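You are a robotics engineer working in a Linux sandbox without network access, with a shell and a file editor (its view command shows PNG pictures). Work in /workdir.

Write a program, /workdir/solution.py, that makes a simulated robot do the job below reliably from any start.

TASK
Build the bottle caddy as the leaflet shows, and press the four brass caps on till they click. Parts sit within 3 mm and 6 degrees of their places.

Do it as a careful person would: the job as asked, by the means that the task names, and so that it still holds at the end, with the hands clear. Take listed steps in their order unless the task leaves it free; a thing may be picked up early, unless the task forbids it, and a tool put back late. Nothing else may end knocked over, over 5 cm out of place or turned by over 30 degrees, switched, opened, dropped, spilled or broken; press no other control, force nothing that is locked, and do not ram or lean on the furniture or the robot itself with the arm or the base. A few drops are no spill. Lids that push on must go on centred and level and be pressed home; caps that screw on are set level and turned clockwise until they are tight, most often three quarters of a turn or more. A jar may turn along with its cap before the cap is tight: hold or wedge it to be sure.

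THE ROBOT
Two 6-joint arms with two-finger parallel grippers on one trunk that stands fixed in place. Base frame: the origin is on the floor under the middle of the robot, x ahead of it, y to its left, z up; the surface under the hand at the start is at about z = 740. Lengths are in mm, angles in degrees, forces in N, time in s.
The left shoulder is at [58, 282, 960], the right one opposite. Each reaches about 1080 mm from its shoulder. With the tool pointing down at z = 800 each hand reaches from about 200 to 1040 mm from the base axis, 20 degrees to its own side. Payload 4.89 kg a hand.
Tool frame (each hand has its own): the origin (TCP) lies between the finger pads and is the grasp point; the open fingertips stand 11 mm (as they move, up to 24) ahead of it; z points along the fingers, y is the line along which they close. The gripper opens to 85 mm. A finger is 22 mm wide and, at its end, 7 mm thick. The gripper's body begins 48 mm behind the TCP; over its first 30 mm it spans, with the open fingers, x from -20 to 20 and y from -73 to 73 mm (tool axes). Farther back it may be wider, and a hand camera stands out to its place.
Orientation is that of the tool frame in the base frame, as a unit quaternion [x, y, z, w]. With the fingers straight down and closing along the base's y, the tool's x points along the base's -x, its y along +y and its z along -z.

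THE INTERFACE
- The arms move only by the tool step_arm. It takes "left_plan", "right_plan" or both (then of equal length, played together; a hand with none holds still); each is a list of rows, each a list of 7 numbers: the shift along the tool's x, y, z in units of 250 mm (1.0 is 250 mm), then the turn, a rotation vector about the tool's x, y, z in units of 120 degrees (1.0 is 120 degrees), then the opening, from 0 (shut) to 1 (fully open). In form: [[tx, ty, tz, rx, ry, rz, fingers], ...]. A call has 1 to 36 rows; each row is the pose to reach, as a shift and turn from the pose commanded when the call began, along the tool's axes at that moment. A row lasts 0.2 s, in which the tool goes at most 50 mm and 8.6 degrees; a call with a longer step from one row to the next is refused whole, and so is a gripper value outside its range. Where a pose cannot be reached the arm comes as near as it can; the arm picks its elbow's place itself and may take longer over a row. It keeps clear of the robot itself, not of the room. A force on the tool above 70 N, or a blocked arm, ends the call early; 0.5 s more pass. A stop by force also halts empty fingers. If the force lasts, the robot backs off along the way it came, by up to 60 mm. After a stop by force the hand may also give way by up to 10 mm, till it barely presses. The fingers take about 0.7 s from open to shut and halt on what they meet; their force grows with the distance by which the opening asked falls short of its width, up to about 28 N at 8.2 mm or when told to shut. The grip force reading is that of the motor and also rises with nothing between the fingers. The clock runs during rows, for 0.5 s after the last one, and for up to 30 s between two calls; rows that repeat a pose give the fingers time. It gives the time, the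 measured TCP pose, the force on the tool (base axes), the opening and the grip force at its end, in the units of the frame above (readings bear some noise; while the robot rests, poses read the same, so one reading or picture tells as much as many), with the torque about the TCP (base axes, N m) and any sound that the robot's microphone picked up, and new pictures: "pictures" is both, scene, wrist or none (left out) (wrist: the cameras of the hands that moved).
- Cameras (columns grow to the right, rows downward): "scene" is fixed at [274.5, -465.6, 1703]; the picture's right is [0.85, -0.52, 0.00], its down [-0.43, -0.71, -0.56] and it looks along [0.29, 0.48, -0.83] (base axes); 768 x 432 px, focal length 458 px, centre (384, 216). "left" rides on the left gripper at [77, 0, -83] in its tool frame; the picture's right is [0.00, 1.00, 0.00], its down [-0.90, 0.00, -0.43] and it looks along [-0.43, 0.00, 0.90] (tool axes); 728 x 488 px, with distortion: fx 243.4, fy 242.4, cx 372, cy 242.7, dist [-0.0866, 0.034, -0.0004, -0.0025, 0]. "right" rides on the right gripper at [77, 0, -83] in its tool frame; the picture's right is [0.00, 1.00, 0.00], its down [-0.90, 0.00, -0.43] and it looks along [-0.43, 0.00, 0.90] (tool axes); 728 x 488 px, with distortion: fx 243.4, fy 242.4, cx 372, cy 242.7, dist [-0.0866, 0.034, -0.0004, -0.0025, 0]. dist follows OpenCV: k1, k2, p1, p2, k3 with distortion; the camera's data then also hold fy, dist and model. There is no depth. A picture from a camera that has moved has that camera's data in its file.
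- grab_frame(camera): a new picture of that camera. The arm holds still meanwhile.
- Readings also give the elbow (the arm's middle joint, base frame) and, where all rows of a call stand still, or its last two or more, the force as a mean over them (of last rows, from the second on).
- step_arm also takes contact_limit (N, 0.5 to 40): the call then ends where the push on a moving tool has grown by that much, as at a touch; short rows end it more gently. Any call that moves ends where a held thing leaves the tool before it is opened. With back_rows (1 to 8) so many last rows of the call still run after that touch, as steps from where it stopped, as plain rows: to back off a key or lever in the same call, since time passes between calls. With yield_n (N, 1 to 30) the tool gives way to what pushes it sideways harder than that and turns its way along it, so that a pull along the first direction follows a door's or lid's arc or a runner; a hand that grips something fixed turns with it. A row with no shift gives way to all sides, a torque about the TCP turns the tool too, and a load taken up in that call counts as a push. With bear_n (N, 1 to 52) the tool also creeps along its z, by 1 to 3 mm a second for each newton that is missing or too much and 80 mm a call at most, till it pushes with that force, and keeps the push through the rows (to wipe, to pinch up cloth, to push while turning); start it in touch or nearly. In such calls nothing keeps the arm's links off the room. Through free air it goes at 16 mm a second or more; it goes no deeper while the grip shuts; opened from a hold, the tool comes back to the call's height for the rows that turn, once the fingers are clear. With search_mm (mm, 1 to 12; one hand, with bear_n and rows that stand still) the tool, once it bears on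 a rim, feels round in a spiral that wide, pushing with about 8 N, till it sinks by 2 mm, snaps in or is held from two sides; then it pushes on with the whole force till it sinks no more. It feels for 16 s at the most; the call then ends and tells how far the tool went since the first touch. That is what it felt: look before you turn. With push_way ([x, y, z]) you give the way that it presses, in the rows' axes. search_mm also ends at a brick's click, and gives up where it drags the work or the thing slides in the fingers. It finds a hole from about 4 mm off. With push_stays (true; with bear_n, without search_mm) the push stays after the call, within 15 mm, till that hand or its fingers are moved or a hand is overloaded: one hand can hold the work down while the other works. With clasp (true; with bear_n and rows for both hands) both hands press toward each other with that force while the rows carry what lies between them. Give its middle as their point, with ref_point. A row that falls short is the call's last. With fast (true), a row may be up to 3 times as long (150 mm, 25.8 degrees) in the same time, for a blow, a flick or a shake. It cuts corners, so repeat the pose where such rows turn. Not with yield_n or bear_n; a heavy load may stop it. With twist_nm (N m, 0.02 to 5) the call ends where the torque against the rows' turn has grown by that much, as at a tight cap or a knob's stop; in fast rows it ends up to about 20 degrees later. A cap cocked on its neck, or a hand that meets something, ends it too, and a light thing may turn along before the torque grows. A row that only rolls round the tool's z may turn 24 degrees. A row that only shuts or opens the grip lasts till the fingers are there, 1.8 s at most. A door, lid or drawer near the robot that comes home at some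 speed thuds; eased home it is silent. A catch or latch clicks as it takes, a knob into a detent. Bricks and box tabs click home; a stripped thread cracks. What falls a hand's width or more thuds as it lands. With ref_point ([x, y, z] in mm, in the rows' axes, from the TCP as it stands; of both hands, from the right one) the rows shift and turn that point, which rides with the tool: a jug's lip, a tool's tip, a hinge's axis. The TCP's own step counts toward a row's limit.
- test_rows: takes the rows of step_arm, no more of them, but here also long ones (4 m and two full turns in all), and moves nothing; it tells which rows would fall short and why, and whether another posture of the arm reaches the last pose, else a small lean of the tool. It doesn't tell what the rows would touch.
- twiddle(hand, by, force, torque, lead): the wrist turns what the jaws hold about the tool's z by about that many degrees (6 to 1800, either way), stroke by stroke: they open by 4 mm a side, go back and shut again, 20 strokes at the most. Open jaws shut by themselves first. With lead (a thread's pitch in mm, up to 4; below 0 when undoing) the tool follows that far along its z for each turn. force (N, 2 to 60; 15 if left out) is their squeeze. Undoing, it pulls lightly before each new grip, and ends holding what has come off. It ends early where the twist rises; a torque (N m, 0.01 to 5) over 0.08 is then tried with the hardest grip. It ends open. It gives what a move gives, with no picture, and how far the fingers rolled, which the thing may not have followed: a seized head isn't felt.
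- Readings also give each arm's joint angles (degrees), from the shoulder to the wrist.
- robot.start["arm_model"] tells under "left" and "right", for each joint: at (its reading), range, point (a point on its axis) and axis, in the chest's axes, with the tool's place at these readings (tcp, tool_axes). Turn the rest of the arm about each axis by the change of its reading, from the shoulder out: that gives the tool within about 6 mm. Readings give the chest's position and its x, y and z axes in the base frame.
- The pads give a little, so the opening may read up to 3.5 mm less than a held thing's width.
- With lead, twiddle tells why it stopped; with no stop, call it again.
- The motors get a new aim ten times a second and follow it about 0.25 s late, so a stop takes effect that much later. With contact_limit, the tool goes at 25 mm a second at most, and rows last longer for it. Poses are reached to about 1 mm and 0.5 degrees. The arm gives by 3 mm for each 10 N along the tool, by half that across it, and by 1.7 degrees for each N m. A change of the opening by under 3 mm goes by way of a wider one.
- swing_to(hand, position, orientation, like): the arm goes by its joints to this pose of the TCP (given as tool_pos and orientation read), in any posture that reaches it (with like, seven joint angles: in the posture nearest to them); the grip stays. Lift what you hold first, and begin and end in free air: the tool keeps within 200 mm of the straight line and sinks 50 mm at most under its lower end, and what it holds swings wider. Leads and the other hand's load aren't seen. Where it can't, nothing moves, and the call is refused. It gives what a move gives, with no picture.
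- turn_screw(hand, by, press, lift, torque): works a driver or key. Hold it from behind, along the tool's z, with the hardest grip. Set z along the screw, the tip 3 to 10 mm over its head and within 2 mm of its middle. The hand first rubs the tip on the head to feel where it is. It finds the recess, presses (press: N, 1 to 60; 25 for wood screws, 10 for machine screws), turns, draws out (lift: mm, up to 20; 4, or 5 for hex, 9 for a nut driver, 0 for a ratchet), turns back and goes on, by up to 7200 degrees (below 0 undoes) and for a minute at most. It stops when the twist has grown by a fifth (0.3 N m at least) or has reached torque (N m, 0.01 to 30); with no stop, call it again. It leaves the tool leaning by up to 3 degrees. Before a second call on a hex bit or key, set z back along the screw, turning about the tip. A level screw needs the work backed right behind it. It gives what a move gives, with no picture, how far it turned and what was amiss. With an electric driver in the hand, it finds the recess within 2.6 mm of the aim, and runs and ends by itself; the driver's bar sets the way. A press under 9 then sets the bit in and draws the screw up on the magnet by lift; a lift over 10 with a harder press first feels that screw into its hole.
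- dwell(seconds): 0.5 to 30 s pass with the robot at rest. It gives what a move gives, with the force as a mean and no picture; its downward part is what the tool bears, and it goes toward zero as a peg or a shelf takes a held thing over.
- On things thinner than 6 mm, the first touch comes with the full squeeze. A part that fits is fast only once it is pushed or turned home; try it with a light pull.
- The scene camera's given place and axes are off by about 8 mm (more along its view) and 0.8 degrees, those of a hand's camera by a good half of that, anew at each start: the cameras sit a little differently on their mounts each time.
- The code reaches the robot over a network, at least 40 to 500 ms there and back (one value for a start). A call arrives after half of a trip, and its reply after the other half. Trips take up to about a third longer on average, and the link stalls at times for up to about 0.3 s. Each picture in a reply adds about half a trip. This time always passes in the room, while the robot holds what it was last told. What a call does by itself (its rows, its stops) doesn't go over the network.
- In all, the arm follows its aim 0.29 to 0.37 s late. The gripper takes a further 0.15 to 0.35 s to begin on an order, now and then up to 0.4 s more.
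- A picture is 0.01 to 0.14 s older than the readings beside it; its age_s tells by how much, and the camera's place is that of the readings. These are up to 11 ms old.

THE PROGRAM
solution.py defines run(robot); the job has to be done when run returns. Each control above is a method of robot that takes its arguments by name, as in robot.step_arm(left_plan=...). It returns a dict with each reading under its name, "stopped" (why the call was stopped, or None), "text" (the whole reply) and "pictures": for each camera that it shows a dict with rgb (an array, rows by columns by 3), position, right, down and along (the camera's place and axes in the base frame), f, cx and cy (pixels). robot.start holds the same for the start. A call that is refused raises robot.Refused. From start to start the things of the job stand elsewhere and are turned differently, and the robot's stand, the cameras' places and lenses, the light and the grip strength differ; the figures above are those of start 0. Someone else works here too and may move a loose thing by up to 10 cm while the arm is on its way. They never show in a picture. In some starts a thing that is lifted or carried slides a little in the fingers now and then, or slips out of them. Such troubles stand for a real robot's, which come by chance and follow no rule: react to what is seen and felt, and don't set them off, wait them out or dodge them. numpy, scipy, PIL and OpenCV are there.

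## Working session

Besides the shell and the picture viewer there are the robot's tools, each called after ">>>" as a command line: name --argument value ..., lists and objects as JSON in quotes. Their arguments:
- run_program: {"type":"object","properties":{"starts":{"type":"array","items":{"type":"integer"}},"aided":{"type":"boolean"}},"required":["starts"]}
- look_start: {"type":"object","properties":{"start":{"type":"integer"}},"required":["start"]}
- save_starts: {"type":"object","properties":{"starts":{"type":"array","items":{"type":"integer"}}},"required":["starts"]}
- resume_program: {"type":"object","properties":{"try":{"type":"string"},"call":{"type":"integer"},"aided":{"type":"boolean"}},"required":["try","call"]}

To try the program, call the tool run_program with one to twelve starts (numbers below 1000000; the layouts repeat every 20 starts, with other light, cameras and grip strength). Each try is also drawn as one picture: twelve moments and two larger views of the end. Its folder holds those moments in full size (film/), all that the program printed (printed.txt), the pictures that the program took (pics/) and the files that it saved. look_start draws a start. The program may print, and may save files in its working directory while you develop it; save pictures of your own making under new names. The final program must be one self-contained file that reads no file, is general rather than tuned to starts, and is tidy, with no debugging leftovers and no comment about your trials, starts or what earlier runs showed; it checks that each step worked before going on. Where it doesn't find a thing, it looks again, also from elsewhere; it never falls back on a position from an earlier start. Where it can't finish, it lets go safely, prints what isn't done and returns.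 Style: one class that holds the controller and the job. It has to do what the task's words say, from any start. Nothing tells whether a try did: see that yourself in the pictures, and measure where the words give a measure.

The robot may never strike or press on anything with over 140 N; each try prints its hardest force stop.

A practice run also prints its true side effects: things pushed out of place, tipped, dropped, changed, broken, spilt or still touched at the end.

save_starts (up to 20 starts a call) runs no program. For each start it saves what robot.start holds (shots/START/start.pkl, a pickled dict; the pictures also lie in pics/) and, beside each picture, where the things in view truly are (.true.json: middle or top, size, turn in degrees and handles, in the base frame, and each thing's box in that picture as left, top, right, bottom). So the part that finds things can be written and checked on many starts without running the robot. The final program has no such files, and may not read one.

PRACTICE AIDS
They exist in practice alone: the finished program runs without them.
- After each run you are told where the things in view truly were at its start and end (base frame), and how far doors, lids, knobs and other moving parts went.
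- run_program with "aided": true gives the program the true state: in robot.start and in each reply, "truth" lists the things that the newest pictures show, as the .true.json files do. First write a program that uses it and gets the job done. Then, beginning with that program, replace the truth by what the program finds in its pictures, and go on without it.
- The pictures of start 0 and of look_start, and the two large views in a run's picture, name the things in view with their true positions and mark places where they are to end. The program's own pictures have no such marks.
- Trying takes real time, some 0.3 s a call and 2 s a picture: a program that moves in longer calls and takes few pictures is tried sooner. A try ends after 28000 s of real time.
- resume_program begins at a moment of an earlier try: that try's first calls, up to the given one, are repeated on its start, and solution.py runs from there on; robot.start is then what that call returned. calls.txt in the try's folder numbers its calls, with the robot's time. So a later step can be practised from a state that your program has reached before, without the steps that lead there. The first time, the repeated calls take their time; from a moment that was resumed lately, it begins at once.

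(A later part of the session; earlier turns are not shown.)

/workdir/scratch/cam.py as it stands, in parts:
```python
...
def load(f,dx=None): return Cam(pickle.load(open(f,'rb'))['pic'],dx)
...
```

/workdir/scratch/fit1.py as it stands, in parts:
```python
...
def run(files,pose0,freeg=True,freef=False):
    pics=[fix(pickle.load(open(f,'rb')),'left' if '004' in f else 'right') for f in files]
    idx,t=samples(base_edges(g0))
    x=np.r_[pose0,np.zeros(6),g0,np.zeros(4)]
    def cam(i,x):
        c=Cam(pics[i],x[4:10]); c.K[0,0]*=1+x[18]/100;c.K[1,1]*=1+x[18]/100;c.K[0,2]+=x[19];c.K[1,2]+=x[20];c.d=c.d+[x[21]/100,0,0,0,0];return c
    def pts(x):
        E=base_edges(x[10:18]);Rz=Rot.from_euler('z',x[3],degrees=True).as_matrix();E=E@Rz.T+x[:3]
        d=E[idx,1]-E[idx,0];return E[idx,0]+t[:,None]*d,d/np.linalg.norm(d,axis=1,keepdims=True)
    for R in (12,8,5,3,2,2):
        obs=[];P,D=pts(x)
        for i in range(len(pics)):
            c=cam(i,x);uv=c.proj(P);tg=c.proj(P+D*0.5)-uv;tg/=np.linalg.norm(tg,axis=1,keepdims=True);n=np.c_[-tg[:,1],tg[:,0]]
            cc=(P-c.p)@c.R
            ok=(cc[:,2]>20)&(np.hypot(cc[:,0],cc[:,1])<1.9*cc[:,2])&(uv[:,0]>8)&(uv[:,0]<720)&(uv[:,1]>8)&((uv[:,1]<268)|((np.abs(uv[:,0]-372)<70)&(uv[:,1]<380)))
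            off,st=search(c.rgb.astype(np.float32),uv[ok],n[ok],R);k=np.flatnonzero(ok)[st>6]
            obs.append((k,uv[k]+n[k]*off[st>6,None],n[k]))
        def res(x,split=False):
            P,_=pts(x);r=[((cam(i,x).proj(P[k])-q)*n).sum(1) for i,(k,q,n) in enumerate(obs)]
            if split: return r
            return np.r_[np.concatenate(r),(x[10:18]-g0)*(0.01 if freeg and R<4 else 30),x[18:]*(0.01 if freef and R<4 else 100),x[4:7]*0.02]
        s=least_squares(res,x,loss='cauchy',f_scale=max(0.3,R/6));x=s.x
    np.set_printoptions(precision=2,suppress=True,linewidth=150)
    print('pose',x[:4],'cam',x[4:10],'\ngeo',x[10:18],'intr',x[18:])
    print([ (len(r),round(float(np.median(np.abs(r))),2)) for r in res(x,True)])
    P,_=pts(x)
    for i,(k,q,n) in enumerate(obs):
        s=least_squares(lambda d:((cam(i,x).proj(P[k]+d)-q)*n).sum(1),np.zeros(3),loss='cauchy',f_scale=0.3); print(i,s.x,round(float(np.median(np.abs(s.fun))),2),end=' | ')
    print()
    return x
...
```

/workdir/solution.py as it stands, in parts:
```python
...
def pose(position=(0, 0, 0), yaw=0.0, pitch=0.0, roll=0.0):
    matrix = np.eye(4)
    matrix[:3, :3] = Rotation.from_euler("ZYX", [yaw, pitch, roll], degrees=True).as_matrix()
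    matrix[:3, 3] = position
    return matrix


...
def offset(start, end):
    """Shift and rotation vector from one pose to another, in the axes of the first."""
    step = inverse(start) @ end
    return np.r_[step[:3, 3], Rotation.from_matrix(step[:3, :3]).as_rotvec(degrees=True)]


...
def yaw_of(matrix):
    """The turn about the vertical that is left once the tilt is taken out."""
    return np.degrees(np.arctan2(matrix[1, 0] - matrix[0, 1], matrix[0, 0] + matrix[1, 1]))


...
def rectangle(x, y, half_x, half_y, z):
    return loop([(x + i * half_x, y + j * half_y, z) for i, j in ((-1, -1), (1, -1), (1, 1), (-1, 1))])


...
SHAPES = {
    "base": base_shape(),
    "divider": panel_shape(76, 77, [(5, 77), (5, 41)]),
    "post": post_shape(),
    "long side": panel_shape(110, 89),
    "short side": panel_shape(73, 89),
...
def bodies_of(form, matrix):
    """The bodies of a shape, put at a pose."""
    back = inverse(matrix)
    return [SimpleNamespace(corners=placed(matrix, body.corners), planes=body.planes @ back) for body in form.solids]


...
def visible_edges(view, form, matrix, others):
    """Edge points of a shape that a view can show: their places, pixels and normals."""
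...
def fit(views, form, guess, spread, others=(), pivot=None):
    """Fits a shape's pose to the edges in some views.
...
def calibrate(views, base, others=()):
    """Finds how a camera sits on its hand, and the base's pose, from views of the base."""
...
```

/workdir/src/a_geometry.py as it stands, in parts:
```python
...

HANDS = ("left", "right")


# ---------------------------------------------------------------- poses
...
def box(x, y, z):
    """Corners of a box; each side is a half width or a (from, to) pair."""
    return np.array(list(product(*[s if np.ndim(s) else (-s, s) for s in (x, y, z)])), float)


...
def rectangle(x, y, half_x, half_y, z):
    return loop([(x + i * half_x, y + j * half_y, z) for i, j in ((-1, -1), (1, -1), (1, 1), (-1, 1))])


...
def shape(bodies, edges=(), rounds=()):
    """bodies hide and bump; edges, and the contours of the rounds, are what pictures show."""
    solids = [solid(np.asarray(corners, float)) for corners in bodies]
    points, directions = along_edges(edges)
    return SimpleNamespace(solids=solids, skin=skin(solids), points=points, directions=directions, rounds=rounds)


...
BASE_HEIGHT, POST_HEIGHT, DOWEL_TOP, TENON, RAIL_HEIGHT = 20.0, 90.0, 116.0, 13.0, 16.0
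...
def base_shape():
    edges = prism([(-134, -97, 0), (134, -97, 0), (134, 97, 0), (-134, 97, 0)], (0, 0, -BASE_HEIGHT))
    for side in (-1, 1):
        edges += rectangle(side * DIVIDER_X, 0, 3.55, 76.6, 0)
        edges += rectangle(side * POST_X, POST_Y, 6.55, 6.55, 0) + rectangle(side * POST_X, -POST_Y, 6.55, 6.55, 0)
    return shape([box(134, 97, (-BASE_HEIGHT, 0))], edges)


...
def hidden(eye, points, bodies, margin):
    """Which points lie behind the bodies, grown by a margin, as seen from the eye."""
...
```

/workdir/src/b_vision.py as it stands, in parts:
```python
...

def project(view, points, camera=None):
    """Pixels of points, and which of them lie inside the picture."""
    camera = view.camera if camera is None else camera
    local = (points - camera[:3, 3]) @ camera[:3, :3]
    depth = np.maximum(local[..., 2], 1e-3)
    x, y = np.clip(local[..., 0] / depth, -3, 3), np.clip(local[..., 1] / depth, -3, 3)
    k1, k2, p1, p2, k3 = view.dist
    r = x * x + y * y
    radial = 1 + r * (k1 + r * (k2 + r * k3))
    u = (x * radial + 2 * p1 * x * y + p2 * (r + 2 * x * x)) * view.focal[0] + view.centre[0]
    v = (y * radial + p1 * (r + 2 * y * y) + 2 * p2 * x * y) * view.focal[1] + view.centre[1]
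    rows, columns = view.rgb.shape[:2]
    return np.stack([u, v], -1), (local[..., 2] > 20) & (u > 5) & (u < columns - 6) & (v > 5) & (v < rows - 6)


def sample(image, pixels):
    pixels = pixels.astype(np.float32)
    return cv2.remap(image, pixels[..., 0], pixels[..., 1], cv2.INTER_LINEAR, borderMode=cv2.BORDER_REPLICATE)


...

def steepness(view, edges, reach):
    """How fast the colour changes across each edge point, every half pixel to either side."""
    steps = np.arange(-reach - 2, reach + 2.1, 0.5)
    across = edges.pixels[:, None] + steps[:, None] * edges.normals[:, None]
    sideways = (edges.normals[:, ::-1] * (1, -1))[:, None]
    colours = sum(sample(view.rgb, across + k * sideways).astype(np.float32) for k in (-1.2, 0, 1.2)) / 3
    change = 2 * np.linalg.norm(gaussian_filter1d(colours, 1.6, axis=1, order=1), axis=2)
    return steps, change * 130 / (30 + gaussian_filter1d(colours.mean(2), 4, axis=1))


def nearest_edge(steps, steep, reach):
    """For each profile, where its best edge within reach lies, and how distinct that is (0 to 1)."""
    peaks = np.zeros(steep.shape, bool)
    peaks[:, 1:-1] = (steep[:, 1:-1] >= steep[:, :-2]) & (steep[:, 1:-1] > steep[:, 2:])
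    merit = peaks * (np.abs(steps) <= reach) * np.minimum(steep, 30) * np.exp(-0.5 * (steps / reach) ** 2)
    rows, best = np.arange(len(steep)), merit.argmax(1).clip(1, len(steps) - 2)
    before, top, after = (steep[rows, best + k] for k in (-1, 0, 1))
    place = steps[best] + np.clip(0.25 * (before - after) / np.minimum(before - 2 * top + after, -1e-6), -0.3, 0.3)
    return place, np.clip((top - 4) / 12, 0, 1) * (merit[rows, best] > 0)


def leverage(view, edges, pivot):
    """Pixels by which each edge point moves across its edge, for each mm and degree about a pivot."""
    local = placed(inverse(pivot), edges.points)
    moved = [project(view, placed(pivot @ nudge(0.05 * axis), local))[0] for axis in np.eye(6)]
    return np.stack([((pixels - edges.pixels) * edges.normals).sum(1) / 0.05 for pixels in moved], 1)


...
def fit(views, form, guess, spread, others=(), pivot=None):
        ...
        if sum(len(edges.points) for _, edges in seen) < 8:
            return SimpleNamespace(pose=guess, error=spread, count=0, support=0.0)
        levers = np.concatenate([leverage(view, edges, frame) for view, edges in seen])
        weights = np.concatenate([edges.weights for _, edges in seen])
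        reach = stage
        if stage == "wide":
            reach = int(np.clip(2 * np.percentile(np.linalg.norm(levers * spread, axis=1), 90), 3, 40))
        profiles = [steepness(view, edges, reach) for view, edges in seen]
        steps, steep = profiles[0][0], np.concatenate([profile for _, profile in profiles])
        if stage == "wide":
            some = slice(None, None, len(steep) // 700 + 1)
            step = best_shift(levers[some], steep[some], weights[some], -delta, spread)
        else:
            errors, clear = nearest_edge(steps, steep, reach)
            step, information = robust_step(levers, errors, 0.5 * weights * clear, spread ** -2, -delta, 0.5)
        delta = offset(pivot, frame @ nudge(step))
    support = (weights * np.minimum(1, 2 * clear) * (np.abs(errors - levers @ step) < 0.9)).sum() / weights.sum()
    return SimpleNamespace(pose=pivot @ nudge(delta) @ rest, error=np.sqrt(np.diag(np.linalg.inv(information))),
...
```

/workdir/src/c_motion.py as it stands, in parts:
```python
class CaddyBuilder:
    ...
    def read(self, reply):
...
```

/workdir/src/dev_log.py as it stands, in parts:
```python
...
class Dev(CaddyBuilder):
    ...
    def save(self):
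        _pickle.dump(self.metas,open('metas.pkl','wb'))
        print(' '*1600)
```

>>> run_program --starts '[0,4,13]' --aided true

```text
start 0: the program ran to its end; ended at 121 s after 79 calls; force stops 0; side effects: none; picture: runs/005_start0/film.png
truly, at the start (base frame, mm): caddy base middle [615.0, 101.0, 750.0], turned 11.0 degrees; corner post middle [520.0, -100.0, 811.0], turned 90.0 degrees; corner post middle [580.0, -100.0, 811.0], turned 90.0 degrees; corner post middle [640.0, -100.0, 811.0], turned 90.0 degrees; corner post middle [700.0, -100.0, 811.0], turned 90.0 degrees; slotted divider middle [610.0, 295.0, 789.0], turned 0.0 degrees; short side middle [610.0, 369.0, 794.0], turned 0.0 degrees; long side middle [610.0, 443.0, 794.0], turned 0.0 degrees; slotted divider middle [610.0, 332.0, 789.0], turned 0.0 degrees; short side middle [610.0, 406.0, 794.0], turned 0.0 degrees; long side middle [610.0, 480.0, 794.0], turned 0.0 degrees; handle board middle [610.0, 517.0, 850.0], turned 0.0 degrees; long rail middle [625.0, -275.0, 748.0], turned 0.0 degrees; short rail middle [621.0, -164.0, 748.0], turned -1.0 degrees; long rail middle [651.0, -383.0, 748.0], turned -151.0 degrees; short rail middle [719.0, -229.0, 748.0], turned -3.0 degrees
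truly, at the end (base frame, mm): caddy base middle [615.0, 101.0, 750.0], turned 11.0 degrees; corner post middle [520.0, -100.0, 811.0], turned 90.0 degrees; corner post middle [580.0, -100.0, 811.0], turned 90.0 degrees; corner post middle [640.0, -100.0, 811.0], turned 90.0 degrees; corner post middle [700.0, -100.0, 811.0], turned 90.0 degrees; slotted divider middle [610.0, 295.0, 789.0], turned 0.0 degrees; short side middle [610.0, 369.0, 794.0], turned 0.0 degrees; long side middle [610.0, 443.0, 794.0], turned 0.0 degrees; slotted divider middle [610.0, 332.0, 789.0], turned 0.0 degrees; short side middle [610.0, 406.0, 794.0], turned 0.0 degrees; long side middle [610.0, 480.0, 794.0], turned 0.0 degrees; handle board middle [610.0, 517.0, 850.0], turned 0.0 degrees; long rail middle [625.0, -275.0, 748.0], turned 0.0 degrees; short rail middle [621.0, -164.0, 748.0], turned -1.0 degrees; long rail middle [651.0, -383.0, 748.0], turned -151.0 degrees; short rail middle [719.0, -229.0, 748.0], turned -3.0 degrees
.8 8 [ 514.6 -300.1  995.7] yaw 0.1 d [ 0.2  -0.1   1.23] F [ 0.  -0.3  0.5] T [-0.01  0.    0.  ] w 85.4   
    r 105.3 8 [ 514.8 -298.8  994.9] yaw 0.1 d [0.4 1.2 2.8] F [0.8 0.8 1.3] T [0. 0. 0.] w 85.4   
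    r 107.8 8 [ 515.  -299.1  991.9] yaw 0.1 d [0.6  0.9  2.17] F [-0.3 -0.7  0.4] T [ 0.01 -0.02  0.02] w 85.4   
    r 110.3 8 [ 514.9 -299.   989. ] yaw 0.1 d [0.5  1.   1.64] F [-0.4 -0.8  0. ] T [ 0.01 -0.01  0.  ] w 85.4   
slow 0.6
    r 112.8 8 [ 514.6 -299.7  984.5] yaw 0.1 d [0.2  0.3  1.88] F [-0.3  0.9 -0.1] T [ 0.01  0.01 -0.04] w 85.4   
    r 115.3 8 [ 514.1 -299.8  979.3] yaw 0.1 d [-0.3   0.2   1.42] F [ 0.  -0.2 -0.4] T [ 0.02 -0.02 -0.02] w 85.4   
    r 117.9 8 [ 514.5 -298.8  974.6] yaw 0.1 d [0.1  1.2  1.46] F [-0.4 -0.7 -0.3] T [0.01 0.   0.01] w 85.4   
    r 120.4 8 [ 515. -300.  971.] yaw 0.1 d [0.6 0.  2.6] F [0.4 0.2 0.4] T [-0.04  0.01  0.  ] w 85.4

start 4: the program ran to its end; ended at 48 s after 41 calls; force stops 0; side effects: none; picture: runs/005_start4/film.png
truly, at the start (base frame, mm): caddy base middle [520.0, 139.0, 750.0], turned -161.0 degrees; corner post middle [370.0, -100.0, 811.0], turned 90.0 degrees; corner post middle [430.0, -100.0, 811.0], turned 90.0 degrees; corner post middle [490.0, -100.0, 811.0], turned 90.0 degrees; corner post middle [550.0, -100.0, 811.0], turned 90.0 degrees; slotted divider middle [460.0, 295.0, 789.0], turned 0.0 degrees; short side middle [460.0, 369.0, 794.0], turned 0.0 degrees; long side middle [460.0, 443.0, 794.0], turned 0.0 degrees; slotted divider middle [460.0, 332.0, 789.0], turned 0.0 degrees; short side middle [460.0, 406.0, 794.0], turned 0.0 degrees; long side middle [460.0, 480.0, 794.0], turned 0.0 degrees; handle board middle [460.0, 517.0, 850.0], turned 0.0 degrees; long rail middle [400.0, -280.0, 748.0], turned 3.0 degrees; short rail middle [453.0, -176.0, 748.0], turned 2.0 degrees; long rail middle [443.0, -442.0, 748.0], turned 177.0 degrees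; short rail middle [451.0, -226.0, 748.0], turned 3.0 degrees
truly, at the end (base frame, mm): caddy base middle [520.0, 139.0, 750.0], turned -161.0 degrees; corner post middle [370.0, -100.0, 811.0], turned 90.0 degrees; corner post middle [430.0, -100.0, 811.0], turned 90.0 degrees; corner post middle [490.0, -100.0, 811.0], turned 90.0 degrees; corner post middle [550.0, -100.0, 811.0], turned 90.0 degrees; slotted divider middle [460.0, 295.0, 789.0], turned 0.0 degrees; short side middle [460.0, 369.0, 794.0], turned 0.0 degrees; long side middle [460.0, 443.0, 794.0], turned 0.0 degrees; slotted divider middle [460.0, 332.0, 789.0], turned 0.0 degrees; short side middle [460.0, 406.0, 794.0], turned 0.0 degrees; long side middle [460.0, 480.0, 794.0], turned 0.0 degrees; handle board middle [460.0, 517.0, 850.0], turned 0.0 degrees; long rail middle [400.0, -280.0, 748.0], turned 3.0 degrees; short rail middle [453.0, -176.0, 748.0], turned 2.0 degrees; long rail middle [443.0, -442.0, 748.0], turned 177.0 degrees; short rail middle [451.0, -226.0, 748.0], turned 3.0 degrees
1 964.9] yaw 34.9 d [0.43 0.19 4.62] F [-0.98 -0.39  0.76] T [ 0.    0.02 -0.02] w 85.2 the pose was not reached  {'fast': True}
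right 184.54653187869314
    r 37.5 10 [561.9  78.2 921.2] yaw -55.0 d [-0.45 -0.32 -3.8 ] F [-0.02  0.11 -0.2 ] T [ 0.   -0.04 -0.01] w 85.2   {'fast': True}
right 186.11654392188962
    r 39.1 4 [608.6  13.  922.1] yaw -55.1 d [ 1.66 -1.84 -2.9 ] F [-0.27 -0.15  0.39] T [0.01 0.01 0.01] w 85.2   {'fast': True}
right 40.727297040675126
    r 42.1 14 [448.8 242.6 919.3] yaw 110.3 d [ 15.74 -20.56  -5.7 ] F [-0.5  0.4  0.5] T [-0.03  0.    0.  ] w 85.2 the pose was not reached  {'fast': True}
right 148.07540309566082
    r 44.1 6 [492.3 174.2 931.6] yaw 125.1 d [-1.89 -1.66  1.6 ] F [-0.13  0.22  0.  ] T [-0.02 -0.02  0.02] w 85.2   {'fast': True}
    r 48.4 17 [ 497.5 -301.4  997.7] yaw 0.0 d [-2.5 -1.4 -2.3] F [ 0.2 -0.7 -0.5] T [ 0.01 -0.01 -0.01] w 85.2

start 13: the program ran to its end; ended at 55 s after 35 calls; force stops 0; side effects: none; picture: runs/005_start13/film.png
truly, at the start (base frame, mm): caddy base middle [662.0, 155.0, 750.0], turned -88.0 degrees; corner post middle [570.0, -50.0, 811.0], turned 90.0 degrees; corner post middle [630.0, -50.0, 811.0], turned 90.0 degrees; corner post middle [690.0, -50.0, 811.0], turned 90.0 degrees; corner post middle [750.0, -50.0, 811.0], turned 90.0 degrees; slotted divider middle [660.0, 345.0, 789.0], turned 0.0 degrees; short side middle [660.0, 419.0, 794.0], turned 0.0 degrees; long side middle [660.0, 493.0, 794.0], turned 0.0 degrees; slotted divider middle [660.0, 382.0, 789.0], turned 0.0 degrees; short side middle [660.0, 456.0, 794.0], turned 0.0 degrees; long side middle [660.0, 530.0, 794.0], turned 0.0 degrees; handle board middle [660.0, 567.0, 850.0], turned 0.0 degrees; long rail middle [772.0, -198.0, 748.0], turned -178.0 degrees; short rail middle [811.0, -19.0, 748.0],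 turned 78.0 degrees; long rail middle [665.0, -264.0, 748.0], turned -5.0 degrees; short rail middle [577.0, -400.0, 748.0], turned 18.0 degrees
truly, at the end (base frame, mm): caddy base middle [662.0, 155.0, 750.0], turned -88.0 degrees; corner post middle [570.0, -50.0, 811.0], turned 90.0 degrees; corner post middle [630.0, -50.0, 811.0], turned 90.0 degrees; corner post middle [690.0, -50.0, 811.0], turned 90.0 degrees; corner post middle [750.0, -50.0, 811.0], turned 90.0 degrees; slotted divider middle [660.0, 345.0, 789.0], turned 0.0 degrees; short side middle [660.0, 419.0, 794.0], turned 0.0 degrees; long side middle [660.0, 493.0, 794.0], turned 0.0 degrees; slotted divider middle [660.0, 382.0, 789.0], turned 0.0 degrees; short side middle [660.0, 456.0, 794.0], turned 0.0 degrees; long side middle [660.0, 530.0, 794.0], turned 0.0 degrees; handle board middle [660.0, 567.0, 850.0], turned 0.0 degrees; long rail middle [772.0, -198.0, 748.0], turned -178.0 degrees; short rail middle [811.0, -19.0, 748.0], turned 78.0 degrees; long rail middle [665.0, -264.0, 748.0], turned -5.0 degrees; short rail middle [577.0, -400.0, 748.0], turned 18.0 degrees
] F [ 0.5 -0.3  0.2] T [ 0.02 -0.02 -0.01] w 85.1   
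right -84.93674558770522
right -245.91392966285957
right 196.8565635503578
    r 42.2 6 [625.  130.  959.6] yaw 35.2 d [-1.17  0.09 -0.68] F [0.17 1.61 0.6 ] T [-0.02  0.    0.01] w 85.1   {'fast': True}
right 66.64368514262583
    r 45.8 10 [703.3  93.2 925.3] yaw -54.9 d [-1.05 -1.32  0.3 ] F [-0.21  0.11  0.24] T [ 0.    0.02 -0.03] w 85.1   {'fast': True}
right 53.02665021729183
    r 48.2 4 [750.5  29.5 928.1] yaw -54.9 d [ 1.56 -1.34  3.1 ] F [-0.33  0.14  0.73] T [-0.01  0.    0.01] w 85.1   {'fast': True}
right -27.629171751951162
right 47.97977176557174
    r 50.7 16 [719.7  66.1 926.1] yaw -14.8 d [  83.51 -125.76   -3.9 ] F [-0.6 -0.3  0.3] T [ 0.03  0.02 -0.02] w 85.1 the pose was not reached  {'fast': True}
    r 54.7 11 [ 500.7 -300.2  998.2] yaw -0.1 d [ 0.7 -0.2 -1.8] F [ 0.5 -0.7 -0.8] T [-0.04  0.   -0.04] w 85.1
```

```bash
cd /workdir; ls runs; R=$(ls -d runs/*start0 | tail -1); ls -la --time-style=full-iso runs/*/printed.txt | tail -3;  sed -n '/size 0.1/,$p' $R/printed.txt | sed 's/ F .*//; s/yaw.*d/d/' | head -50
```

```text
002_start0
003_start0
004_start0
005_start0
005_start13
005_start4
-rw-r--r-- 1 agent agent  9068 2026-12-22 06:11:59.285559198 +0000 runs/005_start0/printed.txt
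-rw-r--r-- 1 agent agent  4267 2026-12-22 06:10:54.916147109 +0000 runs/005_start13/printed.txt
-rw-r--r-- 1 agent agent  4618 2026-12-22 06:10:57.408147200 +0000 runs/005_start4/printed.txt
size 0.1
    r 54.7 1 [ 501.3 -299.6 1001. ] d [1.2 0.4 1. ]
    r 55.8 1 [ 501.3 -299.6 1001.1] d [1.1 0.4 1.1]
    r 56.9 1 [ 501.3 -299.6 1001. ] d [1.  0.4 1. ]
    r 58.2 2 [ 501.8 -299.  1002.1] d [1.4 1.  2.1]
    r 59.5 2 [ 501.8 -299.  1002.1] d [1.3 1.  2.1]
    r 60.9 2 [ 501.4 -299.8 1002. ] d [0.8 0.2 2. ]
size 0.2
    r 62.0 1 [ 501.4 -299.8 1002. ] d [0.6 0.2 2. ]
    r 63.1 1 [ 501.4 -299.8 1002. ] d [0.4 0.2 2. ]
    r 64.2 1 [ 501.7 -298.9 1002. ] d [0.5 1.1 2. ]
    r 65.5 2 [ 501.7 -298.9 1002. ] d [0.3 1.1 2. ]
    r 66.8 2 [ 501.7 -298.9 1002. ] d [0.1 1.1 2. ]
    r 68.2 2 [ 501.7 -298.9 1002. ] d [-0.1  1.1  2. ]
size 0.4
    r 69.3 1 [ 502.7 -299.4 1002.2] d [0.5 0.6 2.2]
    r 70.4 1 [ 502.7 -299.4 1002.2] d [0.1 0.6 2.2]
    r 71.5 1 [ 503.1 -298.5 1001. ] d [0.1 1.5 1. ]
    r 72.8 2 [ 503.1 -298.5 1001. ] d [-0.3  1.5  1. ]
    r 74.2 2 [ 504.1 -299.1 1001. ] d [0.3 0.9 1. ]
    r 75.5 2 [ 504.  -299.1 1001. ] d [-0.2  0.9  1. ]
size 0.7
    r 76.7 1 [ 505.1 -299.8 1001.3] d [0.2 0.2 1.3]
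    r 77.8 1 [ 506.3 -299.2 1002.3] d [0.7 0.8 2.3]
    r 78.9 1 [ 506.3 -299.2 1002.2] d [0.  0.8 2.2]
    r 80.2 2 [ 507.9 -299.1 1002.1] d [0.9 0.9 2.1]
    r 81.5 2 [ 507.5 -298.8 1001. ] d [-0.2  1.2  1. ]
    r 82.8 2 [ 509.  -298.7 1001.3] d [0.6 1.3 1.3]
size 1.0
    r 83.9 1 [ 510.1 -299.  1001.3] d [0.7 1.  1.3]
    r 85.0 1 [ 510.9 -299.7 1001.3] d [0.5 0.3 1.3]
    r 86.2 1 [ 512.3 -299.5 1001.3] d [0.9 0.5 1.3]
    r 87.5 2 [ 512.2 -299.3 1002.1] d [-0.2  0.7  2.1]
    r 88.8 2 [ 513.5 -299.2 1002.3] d [0.1 0.8 2.3]
    r 90.1 2 [ 514.4 -299.5 1001.1] d [0.  0.5 1.1]
slow 0.1
    r 92.6 8 [ 514.8 -298.8 1000.1] d [0.4  1.2  0.89]
    r 95.2 8 [ 514.9 -298.9 1000. ] d [0.5  1.1  1.58]
    r 97.7 8 [ 514.2 -298.3  998.9] d [-0.2   1.7   1.27]
    r 100.3 8 [ 515.1 -299.1  998.9] d [0.7  0.9  2.06]
slow 0.3
    r 102.8 8 [ 514.6 -300.1  995.7] d [ 0.2  -0.1   1.23]
    r 105.3 8 [ 514.8 -298.8  994.9] d [0.4 1.2 2.8]
    r 107.8 8 [ 515.  -299.1  991.9] d [0.6  0.9  2.17]
    r 110.3 8 [ 514.9 -299.   989. ] d [0.5  1.   1.64]
slow 0.6
    r 112.8 8 [ 514.6 -299.7  984.5] d [0.2  0.3  1.88]
    r 115.3 8 [ 514.1 -299.8  979.3] d [-0.3   0.2   1.42]
    r 117.9 8 [ 514.5 -298.8  974.6] d [0.1  1.2  1.46]
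    r 120.4 8 [ 515. -300.  971.] d [0.6 0.  2.6]
```

```bash
cd /workdir; sed -i "s/print(' '\*1600)/print('='*1600)/" src/dev_log.py; cat > scratch/off.py <<'EOF'
import sys,glob,pickle,json,re,importlib
sys.path.insert(0,'/workdir')
import numpy as np,cv2
from PIL import Image,ImageDraw
from types import SimpleNamespace
np.set_printoptions(precision=2,suppress=True,linewidth=200)
def views(run):
    run='/workdir/runs/'+run
    M=pickle.load(open(run+'/metas.pkl','rb'))
    files={h:sorted(glob.glob(f'{run}/pics/*_{h}.png'),key=lambda f:int(f.split('/')[-1].split('_')[0])) for h in('left','right')}
    out=[]
    class V(SimpleNamespace):
        def __getattr__(s,k):
            if k=='rgb': s.rgb=np.array(Image.open(s.file).convert('RGB')); return s.rgb
            raise AttributeError(k)
    k={'left':0,'right':0}
    cnt={h:sum(m['hand']==h for m in M) for h in k}
    for h in k: k[h]=len(files[h])-cnt[h]
    for i,m in enumerate(M):
        v=V(**m);v.index=i;v.file=files[m['hand']][k[m['hand']]];k[m['hand']]+=1;out.append(v)
    return out
def truth(start):
    T=json.load(open(f'/workdir/shots/{start%20}/pics/000_scene.true.json'))['things']; return T
def overlay(S,view,items,others=(),scale=1,crop=None):
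    im=Image.fromarray(view.rgb)
    crop=crop or (0,0,728,488)
    im=im.crop(crop);im=im.resize((int(im.width*scale),int(im.height*scale)),Image.BICUBIC);d=ImageDraw.Draw(im)
    for k,(form,T) in enumerate(items):
        e=S.visible_edges(view,form,T,others)
        for u,v in (e.pixels-crop[:2]+0.5)*scale: d.rectangle([u-.5,v-.5,u+.4,v+.4],fill=[(0,255,0),(255,0,255),(0,255,255),(255,0,0)][k%4])
    return im
def montage(ims,cols,path='/workdir/scratch/a.png'):
    ims=[Image.fromarray(i) if isinstance(i,np.ndarray) else i for i in ims]
    w=max(i.width for i in ims);h=max(i.height for i in ims)
    M=Image.new('RGB',(w*cols,h*((len(ims)+cols-1)//cols)))
    for k,i in enumerate(ims): M.paste(i,((k%cols)*w,(k//cols)*h))
    M.save(path)
EOF
cd scratch; cat > t1.py <<'EOF'
from off import *
import solution as S,time
for st in (0,4,13):
    V=views(f'005_start{st}');b=truth(st)[0]
    for h in S.HANDS:
        vs=[v for v in V if v.hand==h and v.tag=='cal'];t=time.time()
        r=S.calibrate(vs,S.pose((b['centre'][0]+2,b['centre'][1]-2,760),b['yaw']+1))
        print(st,h,len(vs),r.pose[:3,3],round(S.yaw_of(r.pose),2),S.offset(S.MOUNT,r.mount),round(r.support,2),round(time.time()-t,1))
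        for v in V:
            if v.hand==h: v.camera=v.tool@r.mount
        for v in vs[:0]:
            f=S.fit([v],S.SHAPES['base'],r.pose@S.pose((3,-2,0),1),(3,3,0.01,0,0,1.5)); print('   ',S.offset(r.pose,f.pose)[[0,1,5]],f.error[[0,1,5]],int(f.count),round(f.support,2))
        for t in truth(st)[1:]:
            kind={'corner post':'post','slotted divider':'divider','handle board':'handle'}.get(t['name'],t['name'])
            if (h=='left')==(kind in('post','long rail','short rail')) or st==13: continue
            P=lambda t:S.pose((*t['centre'][:2],t['foot_top_z'][0]+(13 if 'post' in t['name'] else 0)),t['yaw'])
            K=lambda t:{'corner post':'post','slotted divider':'divider','handle board':'handle'}.get(t['name'],t['name'])
            others=[b for u in truth(st)[1:] if u!=t for b in S.bodies_of(S.SHAPES[K(u)],P(u))]
            t0=time.time();f=S.fit([v for v in V if v.hand==h and v.tag in('survey','start')],S.SHAPES[kind],P(t)@S.pose((2,-1.5,0),1),(2,2,1,.5,.5,1.5),others)
            print('     ',kind,S.offset(P(t),f.pose),int(f.count),round(f.support,2),round(time.time()-t0,1))
EOF
python3 t1.py
```

```text
0 left 6 [615.06 101.02 759.25] 10.83 [ 0.41  2.7  -8.38  0.07  0.42  0.41] 0.99 0.4
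      divider [-0.01 -0.01 -0.18 -0.48 -0.18  0.23] 430 0.89 0.2
      short side [-0.58  0.56  0.12 -0.02 -0.06  0.22] 491 0.75 0.1
      long side [-0.43  0.91 -0.02  0.28 -0.06  0.16] 457 0.96 0.1
      divider [-0.21  0.7  -0.08  0.07 -0.15  0.25] 481 0.82 0.1
      short side [-0.49 -0.02  0.13 -0.34 -0.17  0.18] 411 0.89 0.1
      long side [-0.71  1.06 -0.44  0.33  0.07  0.26] 608 0.93 0.1
      handle [-0.8   1.02 -0.8  -0.01  0.06  0.34] 948 0.77 0.1
0 right 5 [615.05 100.97 758.94] 10.47 [ 1.33  1.85 -1.06 -0.52 -0.35  0.33] 0.91 0.3
      post [ 0.72 -1.56 -0.24 -0.62 -0.38  0.18] 453 0.72 0.2
      post [ 0.24 -0.3   0.25 -0.12 -0.36  0.03] 442 0.75 0.2
      post [ 0.32 -0.31  0.05 -0.13 -0.37  1.87] 614 0.75 0.1
      post [-0.09  0.03 -0.08  0.06 -0.34  0.87] 571 0.77 0.2
      long rail [-0.27  0.26 -0.24  0.24 -0.03 -0.11] 968 0.91 0.1
      short rail [-0.11 -0.04  0.25  0.52  0.11 -0.29] 975 0.9 0.1
      long rail [ 1.32  0.23 -0.67  0.61  0.06  0.18] 1082 0.9 0.2
      short rail [-0.17 -0.32  0.13  0.31  0.26 -0.33] 674 0.9 0.1
4 left 7 [519.48 138.96 759.4 ] -160.87 [-1.2  -0.87 -2.2  -0.35  0.39  0.13] 0.98 0.4
      divider [ 0.12 -0.07 -0.38 -0.37 -0.36  0.07] 349 0.92 0.1
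      short side [ 0.12  0.92  0.07  0.32 -0.15 -0.14] 401 0.86 0.1
      long side [ 1.08  0.19  0.31 -0.05 -0.38 -0.22] 522 0.9 0.1
      divider [ 0.36  0.04 -0.27 -0.23 -0.34 -0.07] 361 0.91 0.1
      short side [ 0.54  0.4  -0.09  0.03 -0.16 -0.15] 389 0.75 0.1
      long side [ 0.99  0.53 -0.1   0.13 -0.44 -0.29] 310 0.96 0.1
      handle [ 0.71  1.03 -0.28  0.18 -0.11 -0.2 ] 602 0.72 0.1
4 right 6 [519.51 138.91 759.68] -160.26 [ 0.88  2.72 -0.1  -0.01  0.35 -0.19] 0.96 0.4
      post [ 0.14  2.11 -0.4   0.21 -0.21  0.07] 241 0.78 0.3
      post [ 0.28  2.3  -0.42  0.2  -0.12  0.25] 324 0.84 0.3
      post [ 0.02  2.7  -0.06  0.22 -0.1   0.51] 396 0.71 0.2
      post [ 0.38  2.27 -0.32  0.36  0.07  0.4 ] 511 0.66 0.2
      long rail [-0.58 -0.8  -0.16 -0.44  0.07  0.53] 957 0.88 0.3
      short rail [-1.35  0.03 -0.13  0.13 -0.03 -0.18] 750 0.84 0.1
      long rail [-0.64  0.3   0.35  0.13 -0.07  0.21] 1194 0.85 0.2
      short rail [-0.64 -0.89 -0.36  0.01  0.15 -0.23] 804 0.89 0.1
13 left 6 [662.1  155.54 759.42] -87.58 [ 3.86  0.61 -1.71  0.11 -0.    0.01] 0.97 0.3
13 right 4 [661.52 155.41 759.21] -87.77 [ 1.32  2.82  1.03 -0.16  0.22  0.43] 0.95 0.2
```

```bash
cd /workdir/scratch; for g in 1.0 1.6 2.2; do echo gamma $g; sed -e "s|search(c.rgb.astype(np.float32)|search((160*(c.rgb/160)**$g).astype(np.float32)|" fit1.py | sed '/__main__/,$d' > fit2.py; cat >> fit2.py <<'EOF'
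run([f'../runs/004_start0/base{i}.pkl' for i in range(8)],[615,101,760,11])
run([f'../runs/002_start0/{i}.pkl' for i in ('base0','post0','post1','post3','leaf3','leaf4','leaf1')],[615,101,760,11])
EOF
python3 fit2.py | grep -E '^(pose|geo)'; done
```

```text
gamma 1.0
pose [615.09 100.9  759.22  10.43] cam [ 0.01  2.68 -7.71  0.01  0.49  0.73] 
geo [116.89  79.9   13.39  37.95   7.38 153.22 133.57  96.48] intr [ 0. -0. -0. -0.]
pose [615.07 101.01 760.2   10.64] cam [ 1.49  3.3  -2.49 -0.44 -0.15  0.09] 
geo [116.96  80.1   12.85  38.01   6.88 153.17 133.84  96.83] intr [-0.   -0.   -0.    0.26]
gamma 1.6
pose [615.08 100.9  759.19  10.43] cam [ 0.    2.69 -7.62  0.01  0.49  0.74] 
geo [116.86  79.87  13.55  37.94   7.5  153.39 133.49  96.41] intr [ 0. -0. -0.  0.]
pose [615.06 101.02 760.01  10.64] cam [ 1.8   2.82 -2.04 -0.54 -0.23  0.08] 
geo [116.94  80.09  13.28  37.99   7.25 153.63 133.76  96.73] intr [-0. -0. -0.  0.]
gamma 2.2
pose [615.07 100.91 759.14  10.43] cam [-0.    2.69 -7.52  0.02  0.49  0.74] 
geo [116.84  79.85  13.67  37.93   7.62 153.51 133.42  96.34] intr [ 0. -0. -0.  0.]
pose [615.03 101.02 760.01  10.63] cam [ 1.75  2.8  -1.98 -0.53 -0.22  0.08] 
geo [116.93  80.08  13.61  37.98   7.57 153.95 133.64  96.58] intr [-0. -0. -0.  0.]
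```

```bash
cd /workdir; python3 - <<'EOF'
s=open('src/b_vision.py').read()
a=s.index('def steepness');b=s.index('def leverage')
s=s[:a]+'''def steepness(view, edges, reach):
    """How fast the light changes across each edge point, every half pixel to either side,
    and the same as a contrast. A lens blurs light, so edges are placed in linear values."""
    steps = np.arange(-reach - 2, reach + 2.1, 0.5)
    across = edges.pixels[:, None] + steps[:, None] * edges.normals[:, None]
    sideways = (edges.normals[:, ::-1] * (1, -1))[:, None]
    light = LINEAR[view.rgb]
    colours = sum(sample(light, across + k * sideways) for k in (-1.2, 0, 1.2)) / 3
    change = 2 * np.linalg.norm(gaussian_filter1d(colours, 1.6, axis=1, order=1), axis=2)
    return steps, change, 50 * change / (0.012 + gaussian_filter1d(colours.mean(2), 4, axis=1))


def nearest_edge(steps, change, steep, reach):
    """For each profile, where its best edge within reach lies, and how distinct that is (0 to 1)."""
    peaks = np.zeros(change.shape, bool)
    peaks[:, 1:-1] = (change[:, 1:-1] >= change[:, :-2]) & (change[:, 1:-1] > change[:, 2:])
    merit = peaks * (np.abs(steps) <= reach) * np.minimum(steep, 30) * np.exp(-0.5 * (steps / reach) ** 2)
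    rows, best = np.arange(len(steep)), merit.argmax(1).clip(1, len(steps) - 2)
    before, top, after = (change[rows, best + k] for k in (-1, 0, 1))
    place = steps[best] + np.clip(0.25 * (before - after) / np.minimum(before - 2 * top + after, -1e-9), -0.3, 0.3)
    return place, np.clip((steep[rows, best] - 3) / 10, 0, 1) * (merit[rows, best] > 0)


'''+s[b:]
s=s.replace('''def project(view''','''LINEAR = ((np.arange(256) / 255) ** 2.2).astype(np.float32)


def project(view''',1)
s=s.replace('''        steps, steep = profiles[0][0], np.concatenate([profile for _, profile in profiles])
''','''        steps, change, steep = profiles[0][0], *(np.concatenate([each[k] for each in profiles]) for k in (1, 2))
''').replace("nearest_edge(steps, steep, reach)\n            step,","nearest_edge(steps, change, steep, reach)\n            step,")
s+='''
def from_above(view, area, height, others=()):
    """A view redrawn as a map of a level plane, rows along x, and where that map holds."""
    x, y = np.meshgrid(np.arange(*area[0], CELL), np.arange(*area[1], CELL), indexing="ij")
    points = np.stack([x, y, np.full(x.shape, height)], -1)
    pixels, known = project(view, points)
    coarse = points[::3, ::3]
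    eye = view.camera[:3, 3]
    covered = hidden(eye, coarse.reshape(-1, 3), view.hands, 2) | hidden(eye, coarse.reshape(-1, 3), others, 2)
    covered = cv2.dilate(covered.reshape(coarse.shape[:2]).astype(np.uint8), np.ones((2, 2), np.uint8), anchor=(0, 0))
    known &= covered.repeat(3, 0).repeat(3, 1)[:x.shape[0], :x.shape[1]] == 0
    known &= np.linalg.norm(points - eye, axis=-1) < 2.2 * (eye[2] - height)
    return sample(view.rgb, pixels).astype(np.float32), known

'''
s=s.replace("LINEAR = (","CELL = 2.0\nLINEAR = (",1)
open('src/b_vision.py','w').write(s)
s=open('src/a_geometry.py').read()
s=s.replace("[(-134, -97, 0), (134, -97, 0), (134, 97, 0), (-134, 97, 0)], (0, 0, -BASE_HEIGHT))","[(i * 133.6, j * 96.6, 0) for i, j in SQUARE], (0, 0, -BASE_HEIGHT))")
s=s.replace("0, 3.55, 76.6, 0)","0, 3.8, 76.9, 0)").replace("6.55, 6.55","6.8, 6.8").replace("for i, j in ((-1, -1), (1, -1), (1, 1), (-1, 1))])","for i, j in SQUARE])").replace('HANDS = ("left", "right")\n','HANDS = ("left", "right")\nSQUARE = ((-1, -1), (1, -1), (1, 1), (-1, 1))\n')
s=s.replace("box(134, 97, (-BASE_HEIGHT, 0))","box(133.6, 96.6, (-BASE_HEIGHT, 0))")
open('src/a_geometry.py','w').write(s)
EOF
cat src/a_geometry.py src/b_vision.py src/c_motion.py src/dev_log.py > solution.py; cd scratch; cat > t2.py <<'EOF'
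from off import *
import solution as S,time
ims=[]
for st,k in ((4,2),(4,4),(13,3),(0,3)):
    V=[v for v in views(f'005_start{st}') if v.tag=='survey'];v=V[k]
    t=time.time();m,kn=S.from_above(v,((250,950),(-600,350)),756);print(time.time()-t)
    m*=kn[...,None];w=(m[...,0]-m[...,2])/(m.sum(2)+30);g=(m[...,1]-m[...,2])/(m.sum(2)+30)
    ims+=[m.astype(np.uint8),cv2.applyColorMap(np.clip((w+0.1)*400,0,255).astype(np.uint8),cv2.COLORMAP_TURBO)[...,::-1].copy()]
montage(ims,3)
EOF
python3 t2.py
```

```text
0.12884140014648438
0.11113619804382324
0.07786273956298828
0.08750629425048828
```

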